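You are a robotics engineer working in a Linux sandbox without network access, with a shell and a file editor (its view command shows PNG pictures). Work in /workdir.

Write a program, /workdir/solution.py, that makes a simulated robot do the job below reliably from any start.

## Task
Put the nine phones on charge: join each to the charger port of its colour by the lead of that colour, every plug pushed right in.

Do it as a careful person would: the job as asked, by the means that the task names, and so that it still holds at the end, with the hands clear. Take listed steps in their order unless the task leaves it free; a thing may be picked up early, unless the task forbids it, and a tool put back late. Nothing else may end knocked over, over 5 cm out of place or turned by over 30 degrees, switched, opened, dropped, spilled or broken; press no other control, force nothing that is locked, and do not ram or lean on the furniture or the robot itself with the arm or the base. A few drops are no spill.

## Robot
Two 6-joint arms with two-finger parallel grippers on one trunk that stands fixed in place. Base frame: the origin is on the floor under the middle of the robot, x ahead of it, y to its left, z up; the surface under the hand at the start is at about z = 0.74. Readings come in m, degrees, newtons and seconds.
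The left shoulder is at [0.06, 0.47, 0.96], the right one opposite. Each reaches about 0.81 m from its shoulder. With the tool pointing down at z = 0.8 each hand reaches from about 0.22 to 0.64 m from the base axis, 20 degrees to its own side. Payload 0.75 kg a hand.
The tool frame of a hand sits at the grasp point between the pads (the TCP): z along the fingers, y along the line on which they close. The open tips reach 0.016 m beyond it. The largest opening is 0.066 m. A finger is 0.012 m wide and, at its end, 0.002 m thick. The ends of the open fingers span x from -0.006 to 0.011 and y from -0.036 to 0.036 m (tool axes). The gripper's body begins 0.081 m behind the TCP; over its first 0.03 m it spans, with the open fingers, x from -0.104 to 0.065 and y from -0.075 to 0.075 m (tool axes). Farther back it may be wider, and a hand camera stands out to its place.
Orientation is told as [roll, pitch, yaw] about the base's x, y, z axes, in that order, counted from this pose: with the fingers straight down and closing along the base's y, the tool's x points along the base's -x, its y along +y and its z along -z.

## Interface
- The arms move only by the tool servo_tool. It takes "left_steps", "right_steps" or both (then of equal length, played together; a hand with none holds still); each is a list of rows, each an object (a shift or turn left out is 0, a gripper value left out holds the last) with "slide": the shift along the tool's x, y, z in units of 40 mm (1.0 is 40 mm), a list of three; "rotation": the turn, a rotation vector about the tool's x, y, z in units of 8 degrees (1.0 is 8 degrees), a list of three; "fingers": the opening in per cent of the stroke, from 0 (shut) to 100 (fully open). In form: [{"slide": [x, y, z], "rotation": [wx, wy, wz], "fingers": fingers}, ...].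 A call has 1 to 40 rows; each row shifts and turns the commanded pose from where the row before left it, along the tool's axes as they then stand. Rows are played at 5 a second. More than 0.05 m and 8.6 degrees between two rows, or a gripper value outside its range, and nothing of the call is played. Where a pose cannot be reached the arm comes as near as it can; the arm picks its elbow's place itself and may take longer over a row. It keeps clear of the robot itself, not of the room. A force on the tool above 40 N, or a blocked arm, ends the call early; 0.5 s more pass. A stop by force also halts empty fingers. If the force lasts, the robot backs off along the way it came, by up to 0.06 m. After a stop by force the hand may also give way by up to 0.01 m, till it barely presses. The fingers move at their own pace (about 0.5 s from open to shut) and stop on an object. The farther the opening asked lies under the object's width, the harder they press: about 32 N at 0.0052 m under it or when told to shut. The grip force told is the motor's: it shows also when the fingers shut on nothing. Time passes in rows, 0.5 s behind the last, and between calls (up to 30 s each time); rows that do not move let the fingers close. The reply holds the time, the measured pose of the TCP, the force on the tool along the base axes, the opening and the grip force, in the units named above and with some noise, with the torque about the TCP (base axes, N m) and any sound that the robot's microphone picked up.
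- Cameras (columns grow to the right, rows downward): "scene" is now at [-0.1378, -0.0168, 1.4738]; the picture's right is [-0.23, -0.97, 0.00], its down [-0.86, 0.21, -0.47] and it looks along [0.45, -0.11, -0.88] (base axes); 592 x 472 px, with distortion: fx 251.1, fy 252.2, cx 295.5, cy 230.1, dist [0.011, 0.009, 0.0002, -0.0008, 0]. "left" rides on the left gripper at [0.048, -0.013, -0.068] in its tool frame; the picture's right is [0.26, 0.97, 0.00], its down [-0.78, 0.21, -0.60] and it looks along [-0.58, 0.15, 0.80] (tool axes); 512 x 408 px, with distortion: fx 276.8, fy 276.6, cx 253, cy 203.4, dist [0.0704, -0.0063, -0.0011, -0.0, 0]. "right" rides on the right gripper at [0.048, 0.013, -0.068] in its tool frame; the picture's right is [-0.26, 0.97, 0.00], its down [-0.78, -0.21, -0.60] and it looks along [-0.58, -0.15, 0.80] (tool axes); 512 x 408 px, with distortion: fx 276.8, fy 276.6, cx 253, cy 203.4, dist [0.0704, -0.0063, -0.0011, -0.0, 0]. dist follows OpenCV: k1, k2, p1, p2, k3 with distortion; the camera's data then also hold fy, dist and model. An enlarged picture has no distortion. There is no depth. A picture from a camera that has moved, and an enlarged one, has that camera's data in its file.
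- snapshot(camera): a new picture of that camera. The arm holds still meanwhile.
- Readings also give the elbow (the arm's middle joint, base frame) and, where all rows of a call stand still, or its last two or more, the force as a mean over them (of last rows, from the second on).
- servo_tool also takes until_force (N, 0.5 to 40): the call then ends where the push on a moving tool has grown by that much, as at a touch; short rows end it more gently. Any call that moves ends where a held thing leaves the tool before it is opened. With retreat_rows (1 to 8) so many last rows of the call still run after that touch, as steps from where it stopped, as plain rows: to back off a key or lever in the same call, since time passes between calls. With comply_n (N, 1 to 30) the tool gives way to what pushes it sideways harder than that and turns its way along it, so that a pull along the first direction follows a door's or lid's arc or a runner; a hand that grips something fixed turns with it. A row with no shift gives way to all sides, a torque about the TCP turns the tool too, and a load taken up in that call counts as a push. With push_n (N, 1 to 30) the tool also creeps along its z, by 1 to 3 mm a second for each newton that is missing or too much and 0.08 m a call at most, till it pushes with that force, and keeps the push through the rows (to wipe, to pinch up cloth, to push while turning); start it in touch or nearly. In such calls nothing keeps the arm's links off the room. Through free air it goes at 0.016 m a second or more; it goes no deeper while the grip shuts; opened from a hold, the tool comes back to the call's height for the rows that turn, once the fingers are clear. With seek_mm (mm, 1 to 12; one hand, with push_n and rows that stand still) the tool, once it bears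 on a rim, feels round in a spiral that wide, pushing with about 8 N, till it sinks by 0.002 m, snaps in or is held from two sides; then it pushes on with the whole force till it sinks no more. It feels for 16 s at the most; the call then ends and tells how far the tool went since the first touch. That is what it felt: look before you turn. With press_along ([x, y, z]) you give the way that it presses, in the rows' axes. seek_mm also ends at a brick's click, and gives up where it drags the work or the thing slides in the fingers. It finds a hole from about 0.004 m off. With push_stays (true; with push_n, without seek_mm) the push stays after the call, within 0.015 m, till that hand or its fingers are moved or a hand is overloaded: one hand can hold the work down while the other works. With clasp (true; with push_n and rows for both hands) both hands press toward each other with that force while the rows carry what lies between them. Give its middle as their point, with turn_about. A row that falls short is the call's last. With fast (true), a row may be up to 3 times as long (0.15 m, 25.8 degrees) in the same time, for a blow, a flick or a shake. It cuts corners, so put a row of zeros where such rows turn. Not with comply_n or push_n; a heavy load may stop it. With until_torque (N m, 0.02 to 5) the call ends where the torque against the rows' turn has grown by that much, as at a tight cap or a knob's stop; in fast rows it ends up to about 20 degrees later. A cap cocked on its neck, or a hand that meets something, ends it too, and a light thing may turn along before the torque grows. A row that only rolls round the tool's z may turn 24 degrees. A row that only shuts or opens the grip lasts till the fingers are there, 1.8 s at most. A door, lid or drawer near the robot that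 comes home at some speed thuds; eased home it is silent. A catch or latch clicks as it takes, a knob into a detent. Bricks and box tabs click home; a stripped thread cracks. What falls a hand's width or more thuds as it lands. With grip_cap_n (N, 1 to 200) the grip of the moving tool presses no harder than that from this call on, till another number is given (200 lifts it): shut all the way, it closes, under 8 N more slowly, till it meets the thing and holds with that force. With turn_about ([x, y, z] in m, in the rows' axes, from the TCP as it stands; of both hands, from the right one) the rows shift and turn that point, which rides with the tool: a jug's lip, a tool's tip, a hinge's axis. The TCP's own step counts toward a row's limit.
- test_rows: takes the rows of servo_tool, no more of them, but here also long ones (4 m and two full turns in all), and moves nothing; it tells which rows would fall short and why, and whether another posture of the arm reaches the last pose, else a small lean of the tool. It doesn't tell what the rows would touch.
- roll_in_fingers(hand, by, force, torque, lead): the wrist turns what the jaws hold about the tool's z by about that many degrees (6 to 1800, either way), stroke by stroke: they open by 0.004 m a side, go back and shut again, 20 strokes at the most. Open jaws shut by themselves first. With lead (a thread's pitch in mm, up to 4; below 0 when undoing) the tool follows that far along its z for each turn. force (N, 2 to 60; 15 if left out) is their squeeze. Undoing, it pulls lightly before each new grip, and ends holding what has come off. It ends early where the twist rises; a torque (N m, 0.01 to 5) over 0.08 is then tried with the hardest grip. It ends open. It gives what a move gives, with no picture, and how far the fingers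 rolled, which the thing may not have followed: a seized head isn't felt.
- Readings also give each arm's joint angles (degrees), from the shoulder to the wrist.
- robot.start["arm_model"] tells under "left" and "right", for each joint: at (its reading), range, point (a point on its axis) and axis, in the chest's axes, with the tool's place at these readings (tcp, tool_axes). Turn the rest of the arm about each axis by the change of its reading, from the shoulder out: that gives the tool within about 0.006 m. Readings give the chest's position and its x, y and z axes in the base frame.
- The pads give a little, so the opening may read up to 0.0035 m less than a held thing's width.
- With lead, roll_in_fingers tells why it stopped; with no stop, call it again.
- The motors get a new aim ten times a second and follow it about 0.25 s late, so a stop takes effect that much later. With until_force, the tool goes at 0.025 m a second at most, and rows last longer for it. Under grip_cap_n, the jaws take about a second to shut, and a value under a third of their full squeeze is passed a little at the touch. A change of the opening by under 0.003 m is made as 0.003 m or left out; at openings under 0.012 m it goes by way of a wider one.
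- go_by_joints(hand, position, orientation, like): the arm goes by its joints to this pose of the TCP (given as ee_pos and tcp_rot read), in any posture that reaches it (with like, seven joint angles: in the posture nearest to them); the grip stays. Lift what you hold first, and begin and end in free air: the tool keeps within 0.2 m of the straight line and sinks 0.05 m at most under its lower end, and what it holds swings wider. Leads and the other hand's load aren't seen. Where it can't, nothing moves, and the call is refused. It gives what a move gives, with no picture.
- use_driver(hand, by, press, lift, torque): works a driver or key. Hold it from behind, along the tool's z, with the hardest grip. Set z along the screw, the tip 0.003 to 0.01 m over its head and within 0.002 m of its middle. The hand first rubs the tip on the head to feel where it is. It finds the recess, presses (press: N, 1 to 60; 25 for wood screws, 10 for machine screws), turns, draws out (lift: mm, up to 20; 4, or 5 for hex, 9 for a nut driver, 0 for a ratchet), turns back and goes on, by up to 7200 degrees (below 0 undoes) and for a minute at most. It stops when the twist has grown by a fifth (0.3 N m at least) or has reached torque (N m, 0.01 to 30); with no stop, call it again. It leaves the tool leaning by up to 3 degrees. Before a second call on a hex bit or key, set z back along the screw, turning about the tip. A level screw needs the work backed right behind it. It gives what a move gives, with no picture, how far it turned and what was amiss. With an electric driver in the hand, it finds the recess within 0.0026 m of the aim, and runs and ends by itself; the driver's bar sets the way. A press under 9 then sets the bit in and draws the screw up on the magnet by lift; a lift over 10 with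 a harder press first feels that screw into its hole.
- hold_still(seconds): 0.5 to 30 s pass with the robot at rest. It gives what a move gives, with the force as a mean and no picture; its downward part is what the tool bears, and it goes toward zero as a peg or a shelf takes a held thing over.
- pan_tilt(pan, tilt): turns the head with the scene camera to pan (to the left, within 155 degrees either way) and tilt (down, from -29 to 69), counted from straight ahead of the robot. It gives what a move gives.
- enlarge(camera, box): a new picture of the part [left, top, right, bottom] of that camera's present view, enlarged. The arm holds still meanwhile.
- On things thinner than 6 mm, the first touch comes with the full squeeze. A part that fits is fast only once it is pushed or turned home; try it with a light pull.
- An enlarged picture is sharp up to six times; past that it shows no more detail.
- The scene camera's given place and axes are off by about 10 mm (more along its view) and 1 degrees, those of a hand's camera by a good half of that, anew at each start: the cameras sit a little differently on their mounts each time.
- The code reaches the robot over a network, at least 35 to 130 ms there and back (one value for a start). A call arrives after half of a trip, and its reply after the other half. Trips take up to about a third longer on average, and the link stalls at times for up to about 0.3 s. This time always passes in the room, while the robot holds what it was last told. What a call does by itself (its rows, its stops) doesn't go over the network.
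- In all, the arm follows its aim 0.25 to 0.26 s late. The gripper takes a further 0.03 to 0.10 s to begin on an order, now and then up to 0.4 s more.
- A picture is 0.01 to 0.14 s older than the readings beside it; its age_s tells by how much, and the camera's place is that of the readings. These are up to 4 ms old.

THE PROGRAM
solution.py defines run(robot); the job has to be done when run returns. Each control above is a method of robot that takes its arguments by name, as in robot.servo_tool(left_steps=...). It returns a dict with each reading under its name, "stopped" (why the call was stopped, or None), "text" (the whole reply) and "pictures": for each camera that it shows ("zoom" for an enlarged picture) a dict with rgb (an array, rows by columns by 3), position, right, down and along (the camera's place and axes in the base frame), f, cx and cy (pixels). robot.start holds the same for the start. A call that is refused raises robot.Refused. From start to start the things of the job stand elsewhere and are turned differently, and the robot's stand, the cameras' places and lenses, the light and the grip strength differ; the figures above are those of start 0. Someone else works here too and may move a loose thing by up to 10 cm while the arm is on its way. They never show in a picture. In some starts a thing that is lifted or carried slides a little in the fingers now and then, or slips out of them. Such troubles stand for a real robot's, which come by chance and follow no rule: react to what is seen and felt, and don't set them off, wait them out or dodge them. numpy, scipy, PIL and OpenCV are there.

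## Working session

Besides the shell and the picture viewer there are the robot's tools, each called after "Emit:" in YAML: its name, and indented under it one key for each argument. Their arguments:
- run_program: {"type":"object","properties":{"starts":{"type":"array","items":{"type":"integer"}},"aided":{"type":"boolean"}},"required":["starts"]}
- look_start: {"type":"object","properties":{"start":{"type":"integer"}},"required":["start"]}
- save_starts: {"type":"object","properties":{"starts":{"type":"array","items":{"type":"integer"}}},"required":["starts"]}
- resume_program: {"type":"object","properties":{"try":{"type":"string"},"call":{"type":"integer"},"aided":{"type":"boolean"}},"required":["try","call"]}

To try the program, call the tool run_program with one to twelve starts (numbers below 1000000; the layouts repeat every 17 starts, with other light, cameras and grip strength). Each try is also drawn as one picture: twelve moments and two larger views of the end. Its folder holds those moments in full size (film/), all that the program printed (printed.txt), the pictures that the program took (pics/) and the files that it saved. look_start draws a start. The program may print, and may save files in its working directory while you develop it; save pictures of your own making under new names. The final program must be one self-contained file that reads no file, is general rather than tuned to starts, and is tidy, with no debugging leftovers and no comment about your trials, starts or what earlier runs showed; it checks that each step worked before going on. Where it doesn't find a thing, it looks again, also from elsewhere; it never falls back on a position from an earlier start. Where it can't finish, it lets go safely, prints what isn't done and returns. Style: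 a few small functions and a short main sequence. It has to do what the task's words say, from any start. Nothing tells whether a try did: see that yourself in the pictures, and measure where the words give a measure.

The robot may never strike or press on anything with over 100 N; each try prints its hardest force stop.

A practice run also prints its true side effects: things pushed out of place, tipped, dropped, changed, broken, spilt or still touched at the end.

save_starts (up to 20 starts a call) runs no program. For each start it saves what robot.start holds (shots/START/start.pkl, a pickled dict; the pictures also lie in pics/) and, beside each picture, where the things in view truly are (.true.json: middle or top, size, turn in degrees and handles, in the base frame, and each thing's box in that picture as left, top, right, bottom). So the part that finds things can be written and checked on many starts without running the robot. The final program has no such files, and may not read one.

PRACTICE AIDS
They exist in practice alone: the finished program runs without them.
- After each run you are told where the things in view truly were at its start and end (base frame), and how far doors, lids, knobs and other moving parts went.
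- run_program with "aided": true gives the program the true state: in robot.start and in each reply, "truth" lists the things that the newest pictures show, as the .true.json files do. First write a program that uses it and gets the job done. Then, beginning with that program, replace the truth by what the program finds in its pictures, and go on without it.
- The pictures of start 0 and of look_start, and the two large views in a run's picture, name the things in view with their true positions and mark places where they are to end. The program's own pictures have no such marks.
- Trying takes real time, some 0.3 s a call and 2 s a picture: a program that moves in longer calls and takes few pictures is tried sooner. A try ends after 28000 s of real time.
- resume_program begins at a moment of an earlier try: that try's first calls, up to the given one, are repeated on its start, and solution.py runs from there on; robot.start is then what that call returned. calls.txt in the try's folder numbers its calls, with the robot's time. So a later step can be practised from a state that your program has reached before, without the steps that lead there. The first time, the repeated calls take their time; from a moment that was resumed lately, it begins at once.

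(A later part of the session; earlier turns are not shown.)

```bash
cd /workdir; ls; wc -l src/*.py
```

```text
__pycache__
build.sh
dev
old
pics
runs
shots
solution.py
src
start0
tmp
   83 src/a_geom.py
  235 src/b_arm.py
   83 src/c_model.py
  368 src/d_vision.py
   45 src/dbg.py
  102 src/e_hand.py
  382 src/f_work.py
   76 src/g_scene.py
  357 src/h_job.py
 1731 total
```

```bash
cd /workdir; cat src/d_vision.py
```

```text
# ---------------------------------------------------------------- pictures

class Picture:
    def __init__(self, shot, pose, grey):
        self.rgb = shot["rgb"].astype(np.float32) / np.float32(grey)
        self.place(pose)
        self.focal, self.centre = shot["f"], np.array([shot["cx"], shot["cy"]])
        self.size = np.array(self.rgb.shape[1::-1])
        self.call = shot.get('call') #DBG

    def place(self, pose):
        self.pose, self.eye, self.into_camera = pose, pose[:3, 3], inv(pose)

    def project(self, points):
        local = apply(self.into_camera, points)
        return local[..., :2] / np.maximum(local[..., 2:], 1e-3) * self.focal + self.centre

    def border(self, pixels):
        """How far inside the picture the pixels lie."""
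        return np.minimum(pixels, self.size - 1 - pixels).min(-1)

    def pixels_per_mm(self, point):
        return self.focal * MM / norm(point - self.eye)


def camera_pose(shot):
    return frame_from_axes(shot["position"], [shot["right"], shot["down"], shot["along"]])


class Camera:
    def __init__(self, robot, name, shot):
        self.robot, self.name = robot, name
        self.raw = Picture(shot, np.eye(4), 1)
        self.grey = np.full(3, 100.0)

    def enlarge(self, pose, points):
        """An enlarged picture that takes in these points, the camera being at about this pose."""
        pixels = self.raw.project(apply(inv(pose), points))
        size = self.raw.size
        low, high = np.clip(pixels.min(0), 0, size), np.clip(pixels.max(0), 0, size)
        half = size / 2 * np.clip(((high - low) / size).max(), 1 / 6, 1)
        middle = np.clip((low + high) / 2, half, size - half)
        box = np.r_[middle - half, middle + half].round().astype(int).tolist()
        shot = self.robot.enlarge(camera=self.name, box=box)["pictures"]["zoom"]
        return Picture(shot, camera_pose(shot), self.grey)

    def balance(self, picture, points):
        """Take the colour of the mat at these points for grey."""
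        pixels = picture.project(points)
        u, v = pixels[picture.border(pixels) > 0].astype(int).T
        self.grey = self.grey * np.median(picture.rgb[v, u], axis=0)


def resample(image, pixels):
    pixels = pixels.astype(np.float32)
    return cv2.remap(image, pixels[..., 0], pixels[..., 1], cv2.INTER_LINEAR, borderMode=cv2.BORDER_REPLICATE)


def tinted(rgb, colour):
    """How much of that colour each pixel has: 1 for the plain colour, 0 for grey or, with white, for black."""
    if colour == WHITE:
        return rgb.min(2) / np.float32(TINTS[WHITE].min())
    hue = TINTS[colour] - TINTS[colour].mean()
    other = np.cross(hue, np.ones(3) / np.sqrt(3))
    return (rgb @ np.float32(hue) - np.abs(rgb @ np.float32(other))) / np.float32(hue @ hue)


def name_colours(rgb):
    """For each pixel the index of its tint, or -1; glare may have added white to a lead's colour."""
    light = norm(rgb, axis=2) / np.sqrt(3) + 1e-6
    labels, best = np.full(light.shape, -1), np.full(light.shape, np.cos(rad(10)))
    for colour, tint in enumerate(TINTS):
        for glare in (0, 0.35, 0.8) if colour != WOOD else (0,):
            shade = tint + glare
            likeness = rgb @ np.float32(shade / norm(shade)) / (light * np.sqrt(3))
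            better = (likeness > best) & (light > (0.4 * norm(shade) if glare else 0.2))
            labels[better], best[better] = colour, likeness[better]
    around = cv2.medianBlur(np.clip(light * 80, 0, 255).astype(np.uint8), 51) / 80
    labels[(labels == WHITE) & (light < np.maximum(1.45 * around, 0.85))] = -1
    return labels


class TopView:
    """Pictures laid on a level plane at one pixel a millimetre, each pixel named by its colour."""

    def __init__(self, pictures, low, high, z):
        self.points = grid(np.arange(low[0], high[0], MM), np.arange(low[1], high[1], MM), z)
        self.eye = pictures[0].eye
        self.rgb = np.zeros(self.points.shape, np.float32)
        depth = np.zeros(self.points.shape[:2])
        for picture in pictures:
            pixels = picture.project(self.points)
            smooth = cv2.GaussianBlur(picture.rgb, (0, 0), 0.4 * max(1, picture.pixels_per_mm(self.points.mean((0, 1)))))
            better = picture.border(pixels) > depth
            self.rgb[better], depth[better] = resample(smooth, pixels)[better], picture.border(pixels)[better]
        self.seen = depth > 0
        self.labels = name_colours(self.rgb)

    def index(self, points):
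        return (np.asarray(points) - self.points[0, 0])[..., :2] / MM

    def shadow(self, bodies):
        """What these convex bodies hide."""
        mask = np.zeros(self.labels.shape, np.uint8)
        for body in bodies:
            rays = body - self.eye
            flat = self.eye + rays * (self.points[0, 0, 2] - self.eye[2]) / np.minimum(rays[:, 2:], -MM)
            cv2.fillConvexPoly(mask, cv2.convexHull(self.index(flat)[:, ::-1].round().astype(np.int32)), 1)
        return mask > 0


# ---------------------------------------------------------------- fitting outlines

def hull_samples(picture, pose, corners, spacing):
    """Points along the outline of a convex body, with their outward normals in the picture."""
    pixels = picture.project(apply(pose, corners))
    ring = cv2.convexHull(pixels.astype(np.float32), returnPoints=False)[:, 0]
    return line_samples(picture, pose, corners[np.r_[ring, ring[0]]], pixels.mean(0), spacing)


def line_samples(picture, pose, corners, inside, spacing):
    pixels = picture.project(apply(pose, corners))
    edges = np.diff(pixels, axis=0)
    lengths = norm(edges, axis=1) + 1e-9
    normals = edges[:, ::-1] * [1, -1] / lengths[:, None]
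    normals *= np.sign(((pixels[:-1] - inside) * normals).sum(1))[:, None]
    ends = np.cumsum(lengths)
    stations = np.arange(spacing / 2, ends[-1], spacing)
    edge = np.searchsorted(ends, stations)
    back = ((ends[edge] - stations) / lengths[edge])[:, None]
    return corners[edge] * back + corners[edge + 1] * (1 - back), normals[edge]


def gaps(picture, points, covers):
    """By how many pixels each point lies clear of the convex covers."""
    hulls = [cv2.convexHull(picture.project(cover).astype(np.float32)) for cover in covers]
    return np.array([min([-cv2.pointPolygonTest(hull, pixel, True) for hull in hulls], default=np.inf)
                     for pixel in picture.project(points).tolist()])


def uncovered(picture, points, covers, clearance):
    return (picture.border(picture.project(points)) > 3) & (gaps(picture, points, covers) > clearance)


def find_edges(image, pixels, normals, reach):
    """Along each normal, where a grey image falls most steeply or a coloured one changes most, and by how much."""
    steps = np.linspace(-reach, reach, 21)
    lines = pixels[:, None] + steps[:, None] * normals[:, None]
    sideways = normals[:, None, ::-1] * [1.5, -1.5]
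    smooth = cv2.GaussianBlur(image, (0, 0), max(0.8, reach / 10))
    slope = np.gradient(sum(resample(smooth, lines + k * sideways) for k in (-1, 0, 1)), axis=1)
    fall = norm(slope, axis=2) if image.ndim == 3 else np.maximum(-slope, 0)
    peak = (fall * np.exp(-(steps / reach) ** 2)).argmax(1)
    top = fall[np.arange(len(fall)), peak]
    weight = np.maximum(fall - top[:, None] / 2, 1e-9) * (np.abs(np.arange(21) - peak[:, None]) <= 4)
    return weight @ steps / weight.sum(1), top


def fit_outline(picture, image, outline, expected, spread, reaches):
    """Move a pose till its outline lies on the image's edges; returns it with the share of the outline that does.

    `spread` tells how far, along its own axes, the pose may lie from the expected one; `reaches` are in mm."""
    pose, share = expected, 0.0
    for reach in reaches:
        points, normals = outline(pose)
        if len(points) < 8:
            return pose, 0.0
        scale = picture.pixels_per_mm(apply(pose, points.mean(0)))
        reach = max(reach * scale, 3)
        pixels = picture.project(apply(pose, points))
        offsets, strength = find_edges(image, pixels, normals, reach)
        trust = np.minimum(1, strength / (np.percentile(strength, 70) / 2 + 1e-9)) ** 2
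        jacobian = np.array([((picture.project(apply(pose @ frame(e[:3], e[3:]), points)) - pixels) * normals).sum(1)
                             for e in 1e-5 * np.eye(6)]).T / 1e-5
        drift, step, noise = difference(expected, pose), np.zeros(6), max(0.7, reach / 8)
        for tolerance in (6, 3, 1.5, 1, 1):
            weight = trust / (1 + ((jacobian @ step - offsets) / (tolerance * noise)) ** 2) ** 2 / (3 * noise) ** 2
            step = np.linalg.solve(jacobian.T @ (jacobian * weight[:, None]) + np.diag(1 / spread ** 2),
                                   jacobian.T @ (weight * offsets) - drift / spread ** 2)
        pose = pose @ frame(step[:3], step[3:])
        share = np.mean((np.abs(jacobian @ step - offsets) < max(0.7, 0.07 * scale)) & (trust > 0.1))
    note('fit', pic=picture.call, px=picture.project(apply(pose, points)), found=pixels + offsets[:, None] * normals, share=share) #DBG
    return pose, share


def spread_of(millimetres, degrees):
    return np.r_[np.broadcast_to(millimetres, 3) * MM, rad(np.broadcast_to(degrees, 3))]


# ---------------------------------------------------------------- fingers

def finger_corners(width, side, corners=FINGER):
    return (corners + width / 2 * Y) * [1, side, 1]


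def finger_covers(tool, width, near):
    """Convex bodies that hide what the finger on the camera's side, its knuckle and the other finger hide."""
    finger = np.r_[FINGER, SHANK]
    return [apply(tool, finger_corners(width, side, part)) for side, part in ((near, finger), (near, KNUCKLE), (-near, finger))]


def finger_outline(picture, tool):
    parts = []
    for side in (1, -1):
        corners = finger_corners(picture.width, side)
        parts.append(line_samples(picture, tool, corners, picture.project(apply(tool, corners)).mean(0), 5))
    points, normals = map(np.vstack, zip(*parts))
    keep = uncovered(picture, apply(tool, points), [], 0)
    return points[keep], normals[keep]


def fit_fingers(pictures):
    """The tool's pose as pictures of two openings, placed in its frame, show it, and the share of the outline seen."""
    eye, axes = pictures[0].eye, pictures[0].pose[:3, :3]
    across = np.arange(-14, 14, 0.5) * MM
    shifts = grid(across, across, 0).reshape(-1, 3) @ axes.T + np.arange(-30, 31, 2)[:, None, None] * MM * eye / norm(eye)
    images, score = [-np.log(picture.rgb.max(2) + 0.2) for picture in pictures], 0
    for picture, image in zip(pictures, images):
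        scale, (points, normals) = picture.pixels_per_mm(0), finger_outline(picture, frame())
        slope = np.dstack(np.gradient(cv2.GaussianBlur(image, (0, 0), 0.35 * scale))[::-1]) * scale
        falls = [-(resample(slope, picture.project(points + layer[:, None])) * normals).sum(2) for layer in shifts]
        score = score + np.clip(np.array(falls) / 0.25, -0.5, 1).mean(2)
    tool = frame(shifts[np.unravel_index(score.argmax(), score.shape)])
    fits = [fit_outline(picture, image, partial(finger_outline, picture), tool, spread_of(10, 0.4), (1, 0.7, 0.5))
            for picture, image in zip(pictures, images)]
    say('   fingers', round(score.max() / len(fits), 2), tool[:3, 3] * 1e3, [(round(s, 2), p[:3, 3] * 1e3) for p, s in fits]) #DBG
    return between(fits[0][0], fits[-1][0], 0.3), score.max() / len(pictures)


# ---------------------------------------------------------------- plugs

def plug_template(kind, heading, sight):
    """What a plug that lies this way covers in a top view."""
    mask = np.zeros((64, 64), np.uint8)
    cable = kind.sleeve * [1, 0.7, 0.7] - 5 * MM * X
    for part in (kind.body, kind.sleeve, cable):
        points = apply(frame(turn=heading * Z), part - kind.middle)
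        flat = points[:, :2] - points[:, 2:] * sight[:2] / sight[2]
        hull = cv2.convexHull(np.round((flat[:, ::-1] / MM + 32) * 8).astype(np.int32))
        cv2.fillConvexPoly(mask, hull, 1, cv2.LINE_8, 3)
    return cv2.erode(mask, np.ones((2, 2), np.uint8)).astype(np.float32)


def station_bodies(station):
    return [apply(station, box_around((low + high) / 2, (high - low) / 2)) for low, high in STATION]


def thick_parts(mask, size):
    return cv2.morphologyEx(mask.astype(np.uint8), cv2.MORPH_OPEN, cv2.getStructuringElement(cv2.MORPH_ELLIPSE, (size, size)))


def find_plugs(view, colour, allowed):
    """Each blob of that colour, as {kind: (score, pose)}."""
    mask = (view.labels == colour) & allowed
    _, _, stats, centres = cv2.connectedComponentsWithStats(thick_parts(mask, 7))
    padded, blobs = np.pad(mask, 40).astype(np.float32), []
    for area, (column, row) in zip(stats[1:, 4], centres[1:].round().astype(int)):
        if not 60 < area < 1100:
            continue
        patch, sight, blob = padded[row:row + 80, column:column + 80], view.points[row, column] - view.eye, {}
        for kind in (LARGE, SMALL):
            blob[kind] = 0, None
            for heading in rad(np.arange(-180, 180, 6)):
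                template = plug_template(kind, heading, sight)
                hits = cv2.matchTemplate(patch, template, cv2.TM_CCORR)
                near = cv2.matchTemplate(patch, cv2.dilate(template, np.ones((7, 7), np.uint8)), cv2.TM_CCORR)
                _, score, _, (dc, dr) = cv2.minMaxLoc(hits / (template.sum() + near - hits))
                if score > blob[kind][0]:
                    middle = view.points[row, column] + np.array([dr - 8, dc - 8, 0]) * MM
                    blob[kind] = score, frame(middle, heading * Z) @ frame(-kind.middle)
        blobs.append(blob)
    return blobs


def best_plugs(blobs, kinds):
    """The blobs that best pass for plugs of these kinds, as {kind: pose}."""
    options = [{kind: blob[kind] for kind, blob in ((LARGE, a), (SMALL, b)) if blob and kind in kinds and blob[kind][0] > 0.55}
               for a in blobs + [None] for b in blobs + [None] if a is None or a is not b]
    best = max(options, key=lambda option: sum(score for score, _ in option.values()))
    return {kind: frame((0, 0, kind.height / 2 - 0.004)) @ pose for kind, (_, pose) in best.items()}


def cable_places(view, mask):
    """Places on a lead's cable, its middle first; x runs along the cable, and its ends lie toward y."""
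    points, plugs = view.points[mask], view.points[thick_parts(mask, 10) > 0]
    off_middle = [abs(norm(plugs - point, axis=1).min(initial=1) - 0.125) for point in points]
    for point in points[np.argsort(off_middle)[::30]]:
        near = points[norm(points - point, axis=1) < 12 * MM]
        _, (length, width, *_), (along, *_) = np.linalg.svd(np.vstack([near - near.mean(0), (0, 0, 0)]))
        if len(near) > 40 and width < 0.38 * length:
            along = along * np.sign(np.cross(along, points.mean(0) - point)[2])
            yield frame(near.mean(0) + (CABLE.height / 2 - 0.004) * Z, np.arctan2(along[1], along[0]) * Z)


def fit_plug(picture, colour, kind, begins, spread, held=False):
    """Fit a plug's body and sleeve, from one pose after the other till it fits well; a held plug hides the far finger.

    Left out are the flanks, which mirror what lies beside them, and the edges that the fingers' pads dent."""
    covers = picture.fingers[:-1] if held else picture.fingers

    def outline(pose):
        scale = picture.pixels_per_mm(pose[:3, 3])
        parts = []
        for part, other in ((kind.body, kind.sleeve), (kind.sleeve, kind.body)):
            points, normals = hull_samples(picture, pose, part, 0.6 * scale)
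            x, y, z = points.T
            flank = (z < kind.height / 2 - 2 * MM) & (x > 0.4 * MM - kind.length)
            dented = held & (np.abs(x + 10 * MM) < 7 * MM)
            keep = (x > -kind.length - 7.5 * MM) & ~((np.abs(y) > kind.width / 2 - 1.9 * MM) & (flank | dented))
            keep &= uncovered(picture, apply(pose, points), covers + [apply(pose, other)], 0.4 * scale)
            parts.append((points[keep], normals[keep]))
        return tuple(map(np.vstack, zip(*parts)))

    image = np.log(picture.rgb + 0.3) if colour == WHITE else tinted(picture.rgb, colour)
    best = begins[0], 0
    for begin in begins:
        best = max(best, fit_outline(picture, image, outline, begin, spread, (3, 2, 1.2, 0.7, 0.4, 0.3)), key=lambda fit: fit[1])
        if best[1] > 0.8:
            break
    return best


# ---------------------------------------------------------------- ports

def find_station(pictures, low, high):
    """The station's pose, from the lower edges of the nine coloured plates, and how much of them shows."""
    view = TopView(pictures, low, high, TABLE + PORT_HEIGHT - PLATE)
    edge = np.r_[np.full((8, 30), -1 / 240), np.full((14, 30), 1 / 420)]
    plates = [cv2.filter2D((view.labels == colour).astype(np.float32), -1, edge, anchor=(15, 8)) for colour in range(9)]
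    best = 0, frame()
    for heading in rad(np.arange(-25, 26)):
        steps = np.outer(4 - np.arange(9), [-np.sin(heading), np.cos(heading)]) * PITCH / MM
        score = sum(np.roll(plate, -step.round().astype(int), (0, 1)) for plate, step in zip(plates, steps)) / 9
        if score.max() > best[0]:
            best = score.max(), frame(view.points[np.unravel_index(score.argmax(), score.shape)] + PLATE * Z, heading * Z)
    return best


def find_port(picture, colour, kind, port, reach, covers, least=0.45):
    """The dark hole with a bright rim in that colour which lies within reach in the port's plane, or None."""
    cell, margin = 0.25 * MM, 32
    steps = np.arange(-margin - int(reach / cell), margin + int(reach / cell) + 1) * cell
    points = apply(port, steps[None, :, None] * Y + steps[:, None, None] * Z)
    pixels, hidden = picture.project(points), np.zeros(picture.rgb.shape[:2], np.uint8)
    for cover in covers:
        cv2.fillConvexPoly(hidden, cv2.convexHull(picture.project(cover).round().astype(np.int32)), 1)
    patch, shown = resample(picture.rgb, pixels), (picture.border(pixels) > 0) & (resample(hidden, pixels) == 0)
    light = cv2.GaussianBlur(np.log(patch.min(2) + 0.15), (0, 0), 1)
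    score, (across, up) = 0, (kind.port / cell).round().astype(int)
    for axis, half, window in ((0, up, (2 * across - 1, 1)), (1, across, (1, 2 * up - 1))):
        rise = cv2.blur(np.clip((np.roll(light, -1, axis) - np.roll(light, 1, axis)) / 0.4, -1, 1) * shown, window)
        score += (np.roll(rise, -half, axis) - np.roll(rise, half, axis)) / 4
    score = (score * (cv2.blur(tinted(patch, colour), (61, 41)) > 0.06))[margin:-margin, margin:-margin]
    best = points[margin:, margin:][np.unravel_index(score.argmax(), score.shape)]
    find_port.score = score.max() #DBG
    return shifted(port, best - port[:3, 3]) if score.max() > least else None


def fit_port(picture, kind, begin, spread, covers):
    """Fit the inner edge of a port's rim."""
    def outline(pose):
        scale = picture.pixels_per_mm(pose[:3, 3])
        points, normals = hull_samples(picture, pose, kind.rim, max(3, 0.5 * scale))
        keep = uncovered(picture, apply(pose, points), covers, 0.7 * scale)
        return points[keep], normals[keep]

    return fit_outline(picture, -picture.rgb.min(2), outline, begin, spread, (1, 0.7, 0.5, 0.4))
```

```bash
cd /workdir; cat src/f_work.py src/g_scene.py
```

```text
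# ---------------------------------------------------------------- handling plugs

CARRY, TRANSIT = TABLE + 0.3, TABLE + 0.18   # heights of the tool with a hanging lead, and without
LANE = 0.07                                  # how far before the charger a hanging lead clears the joined ones
FORCES = (5, 9, 13, 17, 21, 25, 29, 33)      # the steps of a push, in N
FIRM = 29                                    # a reading of so many N drives a plug to its stop
# Where to aim the nose, in mm to the left of and above the port's middle: a row of touches for each look at the port.
AIMS = [[(0, 0), (0, 0), (0, 0), (0, -1)], [(0, 0), (1.3, 0), (-1.3, 0), (0, 1.2)], [(0, 0), (0, -1.8), (1.3, 1), (-1.3, 1)]]
# How a plug may have slipped in the fingers: mm forward and up, and degrees nose down.
SLIPS = [(0, 0, 0), (0, -3, 0), (0, 3, 0), (0, 0, 15), (0, 0, -15), (-4, 0, 0), (4, 0, 0), (0, -3, -25), (0, -3, 25)]
DRIFT = 0.3   # by how many mm friction draws an advancing nose toward the other arm
Seat = namedtuple("Seat", "hand lean pose")   # which hand pushed a plug in, with which lean, and where the plug then was


def grip_pose(kind, lean):
    """The tool in the frame of a plug that lies flat: fingertips all but on the table, just behind the nose."""
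    tool = hand_pose((0, 0, 0), lean)
    tips = apply(tool, FINGER[1:3])
    return shifted(tool, (kind.toe - tips[:, 0].max(), 0, 0.3 * MM - kind.height / 2 - tips[:, 2].min()))


def common(a, b):
    """The choices that two tables of costs share, with their costs added."""
    return {choice: a[choice] + b[choice] for choice in a if choice in b}


def cheapest(costs):
    if not costs:
        raise Trouble("no grip fits")
    return min(costs, key=costs.get)


class Hand(SeeingArm):
    """Takes up plugs, lays them down and pushes them in. Places are given in the station's frame."""

    def __init__(self, robot, side):
        super().__init__(robot, side)
        self.held = self.kind = self.lean = None   # the plug in the tool's frame, its kind, and the grip on it
        self.home = None                           # where it may be laid down
        self.obstacles = STATION
        self.rest = hand_pose((0.36, 0.46 * self.sign, 1.06), 15)

    def table_grips(self, kind, place):
        """How awkward each possible grip is on a plug that lies here."""
        costs = {}
        for lean in kind.leans:
            tool = place @ grip_pose(kind, lean)
            room = min(clearance(apply(tool, GRIPPER), self.obstacles), clearance(apply(self.station @ tool, GRIPPER), FOOT))
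            if room > 2 * MM:
                costs[self, lean] = abs(lean - 28) / 20 + max(0, 1 - room / 0.012) + self.strain(self.station @ tool)
        return {grip: cost for grip, cost in costs.items() if cost < np.inf}

    def port_grips(self, colour, kind):
        """How awkward each possible grip is at a port. A lead is laid badly if the hand has to turn right for it."""
        port, costs = self.station @ port_place(colour, kind), {}
        for lean in kind.leans[3:]:
            grip = grip_pose(kind, lean)
            cost = abs(lean - 30) / 10 + self.strain(*[port @ frame(x * X) @ grip for x in (0.004, -0.035)])
            if cost < np.inf:
                turn = heading_of(self.eased(shifted(port @ grip, (0, -0.07, 0.21))) @ inv(grip)) if kind is LARGE else 0
                costs[self, lean] = cost + max(0, -turn) / rad(6)
        return costs

    def travel(self, goal, opening=STROKE):
        """With empty fingers: over everything on the table to the goal."""
        here, over = self.pose, []
        if norm((goal - here)[:2, 3]) > 0.09:
            over = [self.at_height(pose, TRANSIT) for pose in (here, goal) if pose[2, 3] < TRANSIT - 0.02]
        self.move(*over, goal, step=0.048, opening=opening)

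    def park(self):
        if norm((self.rest - self.pose)[:3, 3]) > 0.04:
            self.travel(self.rest, None)

    def hover(self, kind, plug, lean):
        """Go to where the camera has a good view of a plug."""
        self.travel(self.eased(shifted(level(plug) @ frame(-0.03 * X) @ grip_pose(kind, min(lean, 30)), 0.07 * Z)))

    def top_view(self, middle, reach):
        return TopView([self.look(box_around(middle, [reach, reach, 0]))], middle[:2] - reach, middle[:2] + reach, middle[2])

    def blobs(self, colour, middle, reach):
        """What looks like a plug of that colour on the table around this point."""
        view = self.top_view(middle, reach)
        return find_plugs(view, colour, ~view.shadow(station_bodies(self.station)))

    def measure(self, colour, kind, plug, spread, tilts=(0,)):
        """Fit a plug that lies at about this pose, or somewhat nearer or farther; returns the pose and its share."""
        picture = self.look(apply(plug, kind.box * 1.2))
        begins = [shifted(kind.tilted(plug, tilt), far * (plug[:3, 3] - picture.eye)) for tilt in tilts for far in (0, -0.05, 0.05)]
        best = fit_plug(picture, colour, kind, begins, spread) #DBG
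        say('   fit', round(best[1], 2), difference(plug, best[0]) * U) #DBG
        return best #DBG
        return fit_plug(picture, colour, kind, begins, spread)

    def spot(self, colour, kind, guess):
        """The pose of a plug that lies near the guess. One of the other kind would seem to lie far off the table's plane."""
        for reach in (0.07, 0.14):
            blobs = self.blobs(colour, apply(guess, kind.middle), reach)
            for blob in sorted(blobs, key=lambda blob: blob[LARGE][0] + blob[SMALL][0] - 3 * blob[kind][0]):
                score, pose = blob[kind]
                if score > 0.45:
                    plug, share = self.measure(colour, kind, pose, spread_of(10, (5, 5, 10)), (0, 22, -15))
                    say('   spot', round(score, 2), (plug - guess)[:3, 3] * 1e3) #DBG
                    if share > 0.55 and -9 * MM < plug[2, 3] - kind.height / 2 - TABLE < 14 * MM:
                        return plug
        raise Trouble("%s is not where it was" % plug_name(colour, kind))

    def pick(self, colour, kind, place, lean, wanted):
        """Take up a plug that lies near this place, with this lean or else with another of the wanted grips."""
        plug = planned = self.station @ place
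        for _ in range(2):
            guess = level(plug)
            self.hover(kind, guess, lean)
            plug = self.spot(colour, kind, guess)
            grips = common(self.table_grips(kind, inv(self.station) @ plug), wanted)
            if (self, lean) not in grips and (grips or norm((plug - planned)[:2, 3]) > 0.015):
                _, lean = cheapest(grips)
            if norm((plug - guess)[:3, 3]) < 0.04:
                break
        say('  pick', self.side, lean, (inv(self.station) @ plug)[:3, 3] * 1e3, np.degrees(turn_of(inv(self.station) @ plug))) #DBG
        self.home = lying(kind, *(inv(self.station) @ plug)[:2, 3])
        self.grasp(colour, kind, plug, lean)

    def settle(self, goal, free):
        """Nudge the tool till it is at the goal; returns how far off it stays."""
        for _ in range(3):
            if norm((goal - self.pose)[:3, 3]) > 1.5 * MM:
                self.nudge(goal, free)
        return norm((goal - self.pose)[:3, 3])

    def grasp(self, colour, kind, plug, lean):
        grip = grip_pose(kind, lean)
        self.move(self.eased(shifted(plug @ grip, 0.04 * Z)), shifted(plug @ grip, 0.012 * Z), step=0.02, opening=kind.width + 0.012)
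        plug, share = self.measure(colour, kind, plug, spread_of(3, 2))
        if share < 0.4:
            raise Trouble("%s has moved" % plug_name(colour, kind))
        self.settle(shifted(plug @ grip, 5 * MM * Z), True)
        if self.settle(plug @ grip, False) > 4.5 * MM:
            say('   at grip', difference(plug @ grip, self.pose) * U, self.reply[self.side + '_contact_force']) #DBG
            raise Trouble("something is in the way beside %s" % plug_name(colour, kind))
        say('   at grip', difference(plug @ grip, self.pose) * U, self.reply[self.side + '_contact_force']) #DBG
        if (self.pose - plug @ grip)[2, 3] > 1.5 * MM:
            self.relax()
        self.pinch(colour, kind, lean, inv(grip) @ frame(difference(inv(grip), inv(self.pose) @ plug)[:3] * [1, 0, 1]))

    def pick_cable(self, colour, place, lean):
        """Take up a cable that passes near this place, with the fingertips on the table."""
        cable, grip, self.home = self.station @ place, grip_pose(CABLE, lean), place
        self.hover(CABLE, cable, lean)
        for reach, height in ((0.03, 0.025), (0.012, 0.008)):
            view = self.top_view(cable[:3, 3], reach)
            offsets = view.points[view.labels == colour] - cable[:3, 3]
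            if len(offsets) < 20:
                raise Trouble("the %s cable is not where it was" % NAMES[colour])
            nearest = offsets[norm(offsets, axis=1).argmin()]
            cable = shifted(cable, offsets[norm(offsets - nearest, axis=1) < 6 * MM].mean(0))
            say('   cable', len(offsets), difference(self.station @ place, cable)[:3] * 1e3) #DBG
            self.move(shifted(cable @ grip, height * Z), step=0.02, opening=0.016)
        for depth in (0, 4 * MM, 8 * MM):
            self.nudge(shifted(cable @ grip, -depth * Z), free=False)
            if (self.pose - cable @ grip)[2, 3] > 3 * MM - depth:
                break
        self.relax()
        say('   at grip', difference(cable @ grip, self.pose) * U, self.reply[self.side + '_contact_force']) #DBG
        self.pinch(colour, CABLE, lean, inv(grip))

    def pinch(self, colour, kind, lean, held):
        """Shut the fingers; their opening has to be that of the one thing."""
        self.kind, self.lean, self.held = kind, lean, held
        self.fingers(0)
        if not self.holds() or self.width > kind.width - 0.4 * MM:
            say('   width', self.width) #DBG
            self.let_go()
            raise Trouble("the fingers did not shut on %s alone" % plug_name(colour, kind))

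    def holds(self):
        return self.kind is not None and abs(self.width + 1.2 * MM - self.kind.width) < 1.5 * MM

    def check_grip(self, colour):
        if not self.holds():
            say('   width', self.width) #DBG
            raise Trouble("%s is not in the fingers" % plug_name(colour, self.kind))

    def carry(self, place, margin=0.025):
        """Lift the whole lead, take it round the front of the station and let it down till the grip is just over the place.

        What hangs first comes to rest. It is set down ahead, and a single plug a margin to its own side, so that nothing crosses."""
        goal = self.station @ place @ inv(self.held)
        top = shifted(goal, {LARGE: (0.04, -margin, 0.19), SMALL: (0.04, margin, 0.19), CABLE: (0.16, 0, 0.16)}[self.kind])
        lane = [shifted(end, min(0, self.station[0, 3] - LANE - end[0, 3]) * X) for end in (self.pose, top)]
        self.move(self.at_height(self.pose, TABLE + 0.12), *[self.at_height(pose, CARRY) for pose in (self.pose, *lane, top)])
        self.home = place
        self.read(self.robot.hold_still(seconds=1.5))
        self.move(*[self.eased(between(top, goal, share)) for share in (0, 0.35, 0.7)], step=0.025)

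    def set_down(self, place):
        goal = self.station @ place @ inv(self.held)
        self.move(shifted(goal, 8 * MM * Z), step=0.02)
        self.nudge(shifted(goal, MM * Z), free=False)
        self.let_go()

    def let_go(self):
        self.fingers(min(self.width + 0.011, STROKE))
        self.held = self.kind = None
        self.move(self.eased(shifted(self.pose, (-0.005, 0, 0.04))), step=0.02)

    def withdraw(self):
        """Lay down what is still held, and clear the table."""
        if self.holds():
            goal = self.station @ self.home @ inv(self.held)
            try:
                self.move(self.eased(shifted(self.pose, 0.002 * Z - 0.015 * (self.pose @ self.held)[:3, 0])), step=0.01)
                if norm((goal - self.pose)[:2, 3]) > 0.18:
                    self.carry(self.home)
                else:
                    self.move(self.at_height(goal, max(self.pose[2, 3], goal[2, 3] + 0.015)), step=0.02)
                self.set_down(self.home)
            except Trouble:
                self.let_go()
        elif self.kind is not None:
            self.let_go()
        self.park()

    def nose_at(self, port):
        """Where the tip of the held plug is, in the port's frame."""
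        return apply(inv(port) @ self.pose @ self.held, self.kind.nose * X)

    def pose_for(self, port, tip):
        """The tool's pose that puts the tip of the held plug here, in mm in the port's frame."""
        return port @ frame(np.array(tip) * MM - self.kind.nose * X) @ inv(self.held)

    def aside(self, colour):
        """From how many mm to the right the held plug can come to its port, pushing the cables of joined leads aside."""
        port = self.station @ port_place(colour, self.kind)
        return next((y for y in (40, 22, 10) if self.strain(*[self.pose_for(port, (x, -y, 0)) for x in (-3, -30)]) < np.inf), 0)

    def measure_grip(self, colour):
        """Measure how the plug sits in the fingers."""
        self.check_grip(colour)
        picture = self.look(apply(self.pose @ self.held, self.kind.box))
        begins = [self.kind.tilted(self.pose @ self.held @ frame((x * MM, 0, z * MM)), tilt) for x, z, tilt in SLIPS]
        plug, share = fit_plug(picture, colour, self.kind, begins, spread_of((4, 0.5, 4), (1, 10, 1)), held=True)
        say('   held', round(share, 2), difference(begins[0], plug) * U, self.width) #DBG
        toe, heel = apply(inv(plug) @ self.pose, FINGER[1:3])
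        if share < 0.45 or toe[0] > -MM or heel[2] > MM:
            raise Trouble("%s sits badly in the fingers" % plug_name(colour, self.kind))
        self.held = inv(self.pose) @ plug

    def covers(self):
        """What the fingers and the held plug hide."""
        plug = [apply(self.pose @ self.held, part) for part in (self.kind.body, self.kind.metal)]
        return finger_covers(self.pose, self.width, -self.sign) + plug

    def viewpoint(self, port, gap):
        """The pose, with the nose this many mm before the port, from which the port shows best between the fingers."""
        covers = [apply(inv(self.pose @ self.seat), cover) for cover in self.covers()]

        def worth(tip):
            rim = apply(inv(self.pose_for(port, tip) @ self.seat) @ port, self.kind.rim)
            return min(gaps(self.camera.raw, rim, covers).min(), 6) - norm(tip[1:]) / 4

        tip = max([(-gap, y, z) for y in range(-12, 13, 2) for z in range(-6, 9, 2)], key=worth) #DBG
        say('   viewpoint', tip, round(worth(tip) + norm(tip[1:]) / 4, 1)) #DBG
        return self.pose_for(port, max([(-gap, y, z) for y in range(-12, 13, 2) for z in range(-6, 9, 2)], key=worth))

    def sight_port(self, colour, port, reach):
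        """The port, moved within its plane to where the camera sees it past the held plug, or None."""
        picture = self.look(apply(port, box_around(0, [0, 0.01 + reach, 0.006 + reach])))
        hole = find_port(picture, colour, self.kind, port, reach, self.covers())
        if hole is None:
            say('   port not found', round(float(find_port.score), 2)) #DBG
            return None
        seen, share = fit_port(picture, self.kind, hole, spread_of((2, 2, 2), (1, 0.4, 0.4)), self.covers())
        say('   port', round(float(find_port.score), 2), round(share, 2), difference(port, seen) * U, 'nose', self.nose_at(seen) * 1e3) #DBG
        middle, eye = apply(inv(port), [seen[:3, 3], picture.eye])
        return port @ frame(middle - (middle - eye) * middle[0] / (middle - eye)[0]) if share > 0.55 else None

    def line_up(self, colour):
        """Measure the held plug beside its port, then the port from the front; returns the port's pose.

        A port that the fingers hide from every side is placed by the ports seen before."""
        port = self.station @ port_place(colour, self.kind)
        self.move(self.pose_for(port, (-32, -self.aside(colour), 2)), step=0.025)
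        self.measure_grip(colour)
        for gap, astray in ((20, 0), (14, 0), (18, 4), (18, -4)):
            self.move(self.viewpoint(shifted(port, astray * MM * Y), gap), step=0.02)
            seen = self.sight_port(colour, port, 0.01)
            if seen is not None:
                self.nudge(self.viewpoint(seen, 13))
                nearer = self.sight_port(colour, seen, 0.002)
                return seen if nearer is None else nearer
        say('TROUBLE (blind)') #DBG
        return port

    def sweep_in(self, colour, port):
        """Bring the nose to its port along the face, so that no cable stays between the two."""
        aside = min(self.aside(colour), 20)
        for tip in ((-10, -aside, 0), (-4, -aside, 0), (-4, -2, 0)):
            self.nudge(self.pose_for(port, tip), free=False)

    def touch(self, port, aim):
        """Feed the plug's tip to the port's mouth."""
        for gap in (4, 2, 0, 0, 0):
            self.nudge(self.pose_for(port, (-gap, *aim)), free=gap == 2)
            say('     gap', gap, self.nose_at(port) * 1e3) #DBG
            if gap == 0 and norm(self.nose_at(port)[1:] / MM - aim) < 0.6:
                return

    def bear(self, port, aim, force):
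        """Push the held plug on toward the back of its port; returns where its tip then is, in mm."""
        self.push(self.pose_for(port, (min(self.nose_at(port)[0] / MM + 2, 11), *aim)), port[:3, 0], force)
        say('   press', force, self.nose_at(port) / MM, self.reply[self.side + '_contact_force'], self.snaps) #DBG
        return self.nose_at(port) / MM

    def press(self, port, aim):
        """Push harder step by step, as long as the plug goes in; tells whether it snapped home, and how deep the port's mouth lay.

        A plug may latch a little short of its stop, so a snap under a light push is followed by a firmer one."""
        snaps, tips = self.snaps, [self.nose_at(port) / MM]
        with suppress(Trouble):
            for force in FORCES:
                tips.append(self.bear(port, aim, force))
                stuck = 10 < force <= 21 and tips[-1][0] - tips[1][0] < (force - 9.5) / 7
                if self.snaps > snaps or stuck or norm(tips[-1][1:] - aim) > 3 + force / 10:
                    break
            if self.snaps > snaps and self.load < FIRM:
                self.bear(port, aim, force + 4 * (force <= 21))
        self.relax()
        if self.snaps > snaps:
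            return True, self.nose_at(port)[0] - self.kind.nose
        return False, tips[:2][-1][0] * MM

    def deepen(self, port, depth):
        """The port, moved along the line of sight to the depth at which it was felt; the station follows it."""
        sight = (port - self.pose @ self.seat)[:3, 3]
        shift = sight / (sight @ port[:3, 0]) * np.clip(depth, -3 * MM, 3 * MM)
        self.station[:3, 3] += 0.7 * shift
        return shifted(port, shift)

    def insert(self, colour):
        """Push the held plug right into its port; returns its seat."""
        for aims in AIMS:
            port = self.line_up(colour)
            self.station[:3, 3] += 0.7 * (port - self.station @ port_place(colour, self.kind))[:3, 3]
            self.sweep_in(colour, port)
            for aim in np.add(aims, (DRIFT * self.sign, 0)):
                self.touch(port, aim)
                home, depth = self.press(port, aim)
                say('   IN' if home else 'MISSED', self.nose_at(port) * 1e3, aim, round(depth * 1e3, 1)) #DBG
                port = self.deepen(port, depth)
                if home:
                    return Seat(self, self.lean, port)
                self.nudge(self.pose_for(port, (-6, *aim)), free=False)
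                self.check_grip(colour)
                if self.nose_at(port)[0] > max(depth, 0) + MM:
                    self.pull_out(port)
            self.move(self.pose_for(port, (-20, 0, 0)), step=0.01)
        raise Trouble("%s does not go in" % plug_name(colour, self.kind))

    def pull_out(self, seat):
        """Draw the held plug straight out of its port."""
        for force in FORCES:
            self.push(shifted(self.pose, -2 * MM * seat[:3, 0]), -seat[:3, 0], force)
            say('   pull', force, self.nose_at(seat) * 1e3, self.pops) #DBG
            if self.nose_at(seat)[0] < -2 * MM:
                break
        self.relax()
        if self.nose_at(seat)[0] > 0:
            self.let_go()
            raise Trouble("a plug does not come out")
        self.move(self.pose_for(seat, (-20, 0, 0)), step=0.01)

    def find_seated(self, colour, kind, seat, trusting):
        """The pose of a plug that was pushed in here, or None. If trusting, a hidden plug counts as in unless its port shows empty."""
        plug, share = self.measure(colour, kind, seat, spread_of((5, 1.5, 1), 3))
        if share > 0.55:
            return plug
        picture = self.look(apply(seat, box_around(0, 0.016)))
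        return seat if trusting and find_port(picture, colour, kind, seat, 0.003, picture.fingers, 0.7) is None else None


# ---------------------------------------------------------------- the view from the head

TILES = (0.41, 0, -0.41)   # the middles of the pictures that cover the table


class Scene:
    """The table as the head's camera shows it, in the station's frame."""

    def __init__(self, robot):
        self.robot = robot

    def find_station(self):
        for pan, tilt in ((0, 50), (0, 58), (12, 50), (-12, 50)):
            self.robot.pan_tilt(pan=pan, tilt=tilt)
            shot = self.robot.snapshot(camera="scene")["pictures"]["scene"]
            self.camera, self.pose = Camera(self.robot, "scene", shot), camera_pose(shot)
            self.station = frame((0.48, 0, TABLE + PORT_HEIGHT))
            self.camera.balance(self.tile(0), grid(np.arange(0.3, 0.42, 0.005), np.arange(-0.2, 0.2, 0.005), TABLE))
            share, self.station = find_station([self.tile(y) for y in TILES], (0.3, -0.5), (0.7, 0.5))
            if share > 0.4:
                return
        raise Trouble("the charger is not in view")

    def tile(self, y):
        return self.camera.enlarge(self.pose, apply(self.station, box_around([0.02, y, -PORT_HEIGHT], [0.3, 0.21, 0])))

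    def survey(self, seated, middles=TILES):
        pictures = [self.tile(y) for y in middles]
        for picture in pictures:
            picture.place(inv(self.station) @ picture.pose)
        self.view = TopView(pictures, (-0.28, -0.62), (0.32, 0.62), 0.004 - PORT_HEIGHT)
        self.open = ~self.view.shadow(station_bodies(np.eye(4)) + [apply(port_place(*plug), plug[1].body) for plug in seated])
        self.leads = np.full(self.open.shape, -1)
        for colour in range(9):
            mask = (self.view.labels == colour) & self.open & (self.view.points[..., 0] > -0.22)
            mask = cv2.morphologyEx(mask.astype(np.uint8), cv2.MORPH_OPEN, np.ones((2, 2), np.uint8))
            _, parts, stats, _ = cv2.connectedComponentsWithStats(mask)
            self.leads[(parts > 0) & (stats[parts, 4] > 80)] = colour
        note('survey', rgb=cv2.imencode('.jpg', np.clip(self.view.rgb[::-1, ::-1, ::-1] * 110, 0, 255).astype('u1'))[1]) #DBG

    def plugs(self, colour, kinds):
        """Where the loose plugs of that colour lie, as {kind: pose}."""
        return best_plugs(find_plugs(self.view, colour, self.open), kinds)

    def cable(self, colour):
        return cable_places(self.view, self.leads == colour)

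    def shows_right_of(self, colour, y):
        """Whether a plug of that colour lies on the table to the right of this line."""
        return any(score > 0.35 and pose[1, 3] < y for score, pose in (blob[SMALL] for blob in find_plugs(self.view, colour, self.open)))

    def patch(self, low, high):
        """The colours of the leads' pixels in a rectangle."""
        (top, left), (bottom, right) = self.view.index([[*low, 0], [*high, 0]]).clip(0).astype(int)
        patch = self.leads[top:bottom, left:right]
        return patch[patch >= 0]

    def lying_in(self, strip):
        """The colours of the leads that reach into a strip before the charger, given by its right and left edge."""
        counts = np.bincount(self.patch((-0.22, strip[0]), (0, strip[1])), minlength=9)
        return [colour for colour in range(9) if counts[colour] > 60]

    def crowding(self, colour, x, y):
        """How much other leads are in the way if this one's large plug is laid here: most of all those that are needed before it."""
        plug, lead, around = (self.patch((x - back, y - right), (x + ahead, y + left)) for back, ahead, right, left in
                              ((0.035, 0.012, 0.022, 0.022), (0.145, 0.012, 0.08, 0.015), (0.16, 0.025, 0.095, 0.03)))
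        return min(((plug != colour).sum() + (lead < colour).sum()) / 20, 20) + min((around != colour).sum() / 120, 8)

    def hemmed(self, colour, kind, plug):
        """How much other leads lie where the fingers would come down beside this plug or cable."""
        sides = grid(kind.toe + np.arange(-16, 4) * MM, np.outer((1, -1), kind.width / 2 + np.arange(9) * MM).ravel(), 0)
        index = self.view.index(apply(plug, sides)).round().astype(int).clip(0, np.array(self.leads.shape) - 1)
        found = self.leads[index[..., 0], index[..., 1]]
        return min(((found >= 0) & (found != colour)).sum() / 3, 8)
```

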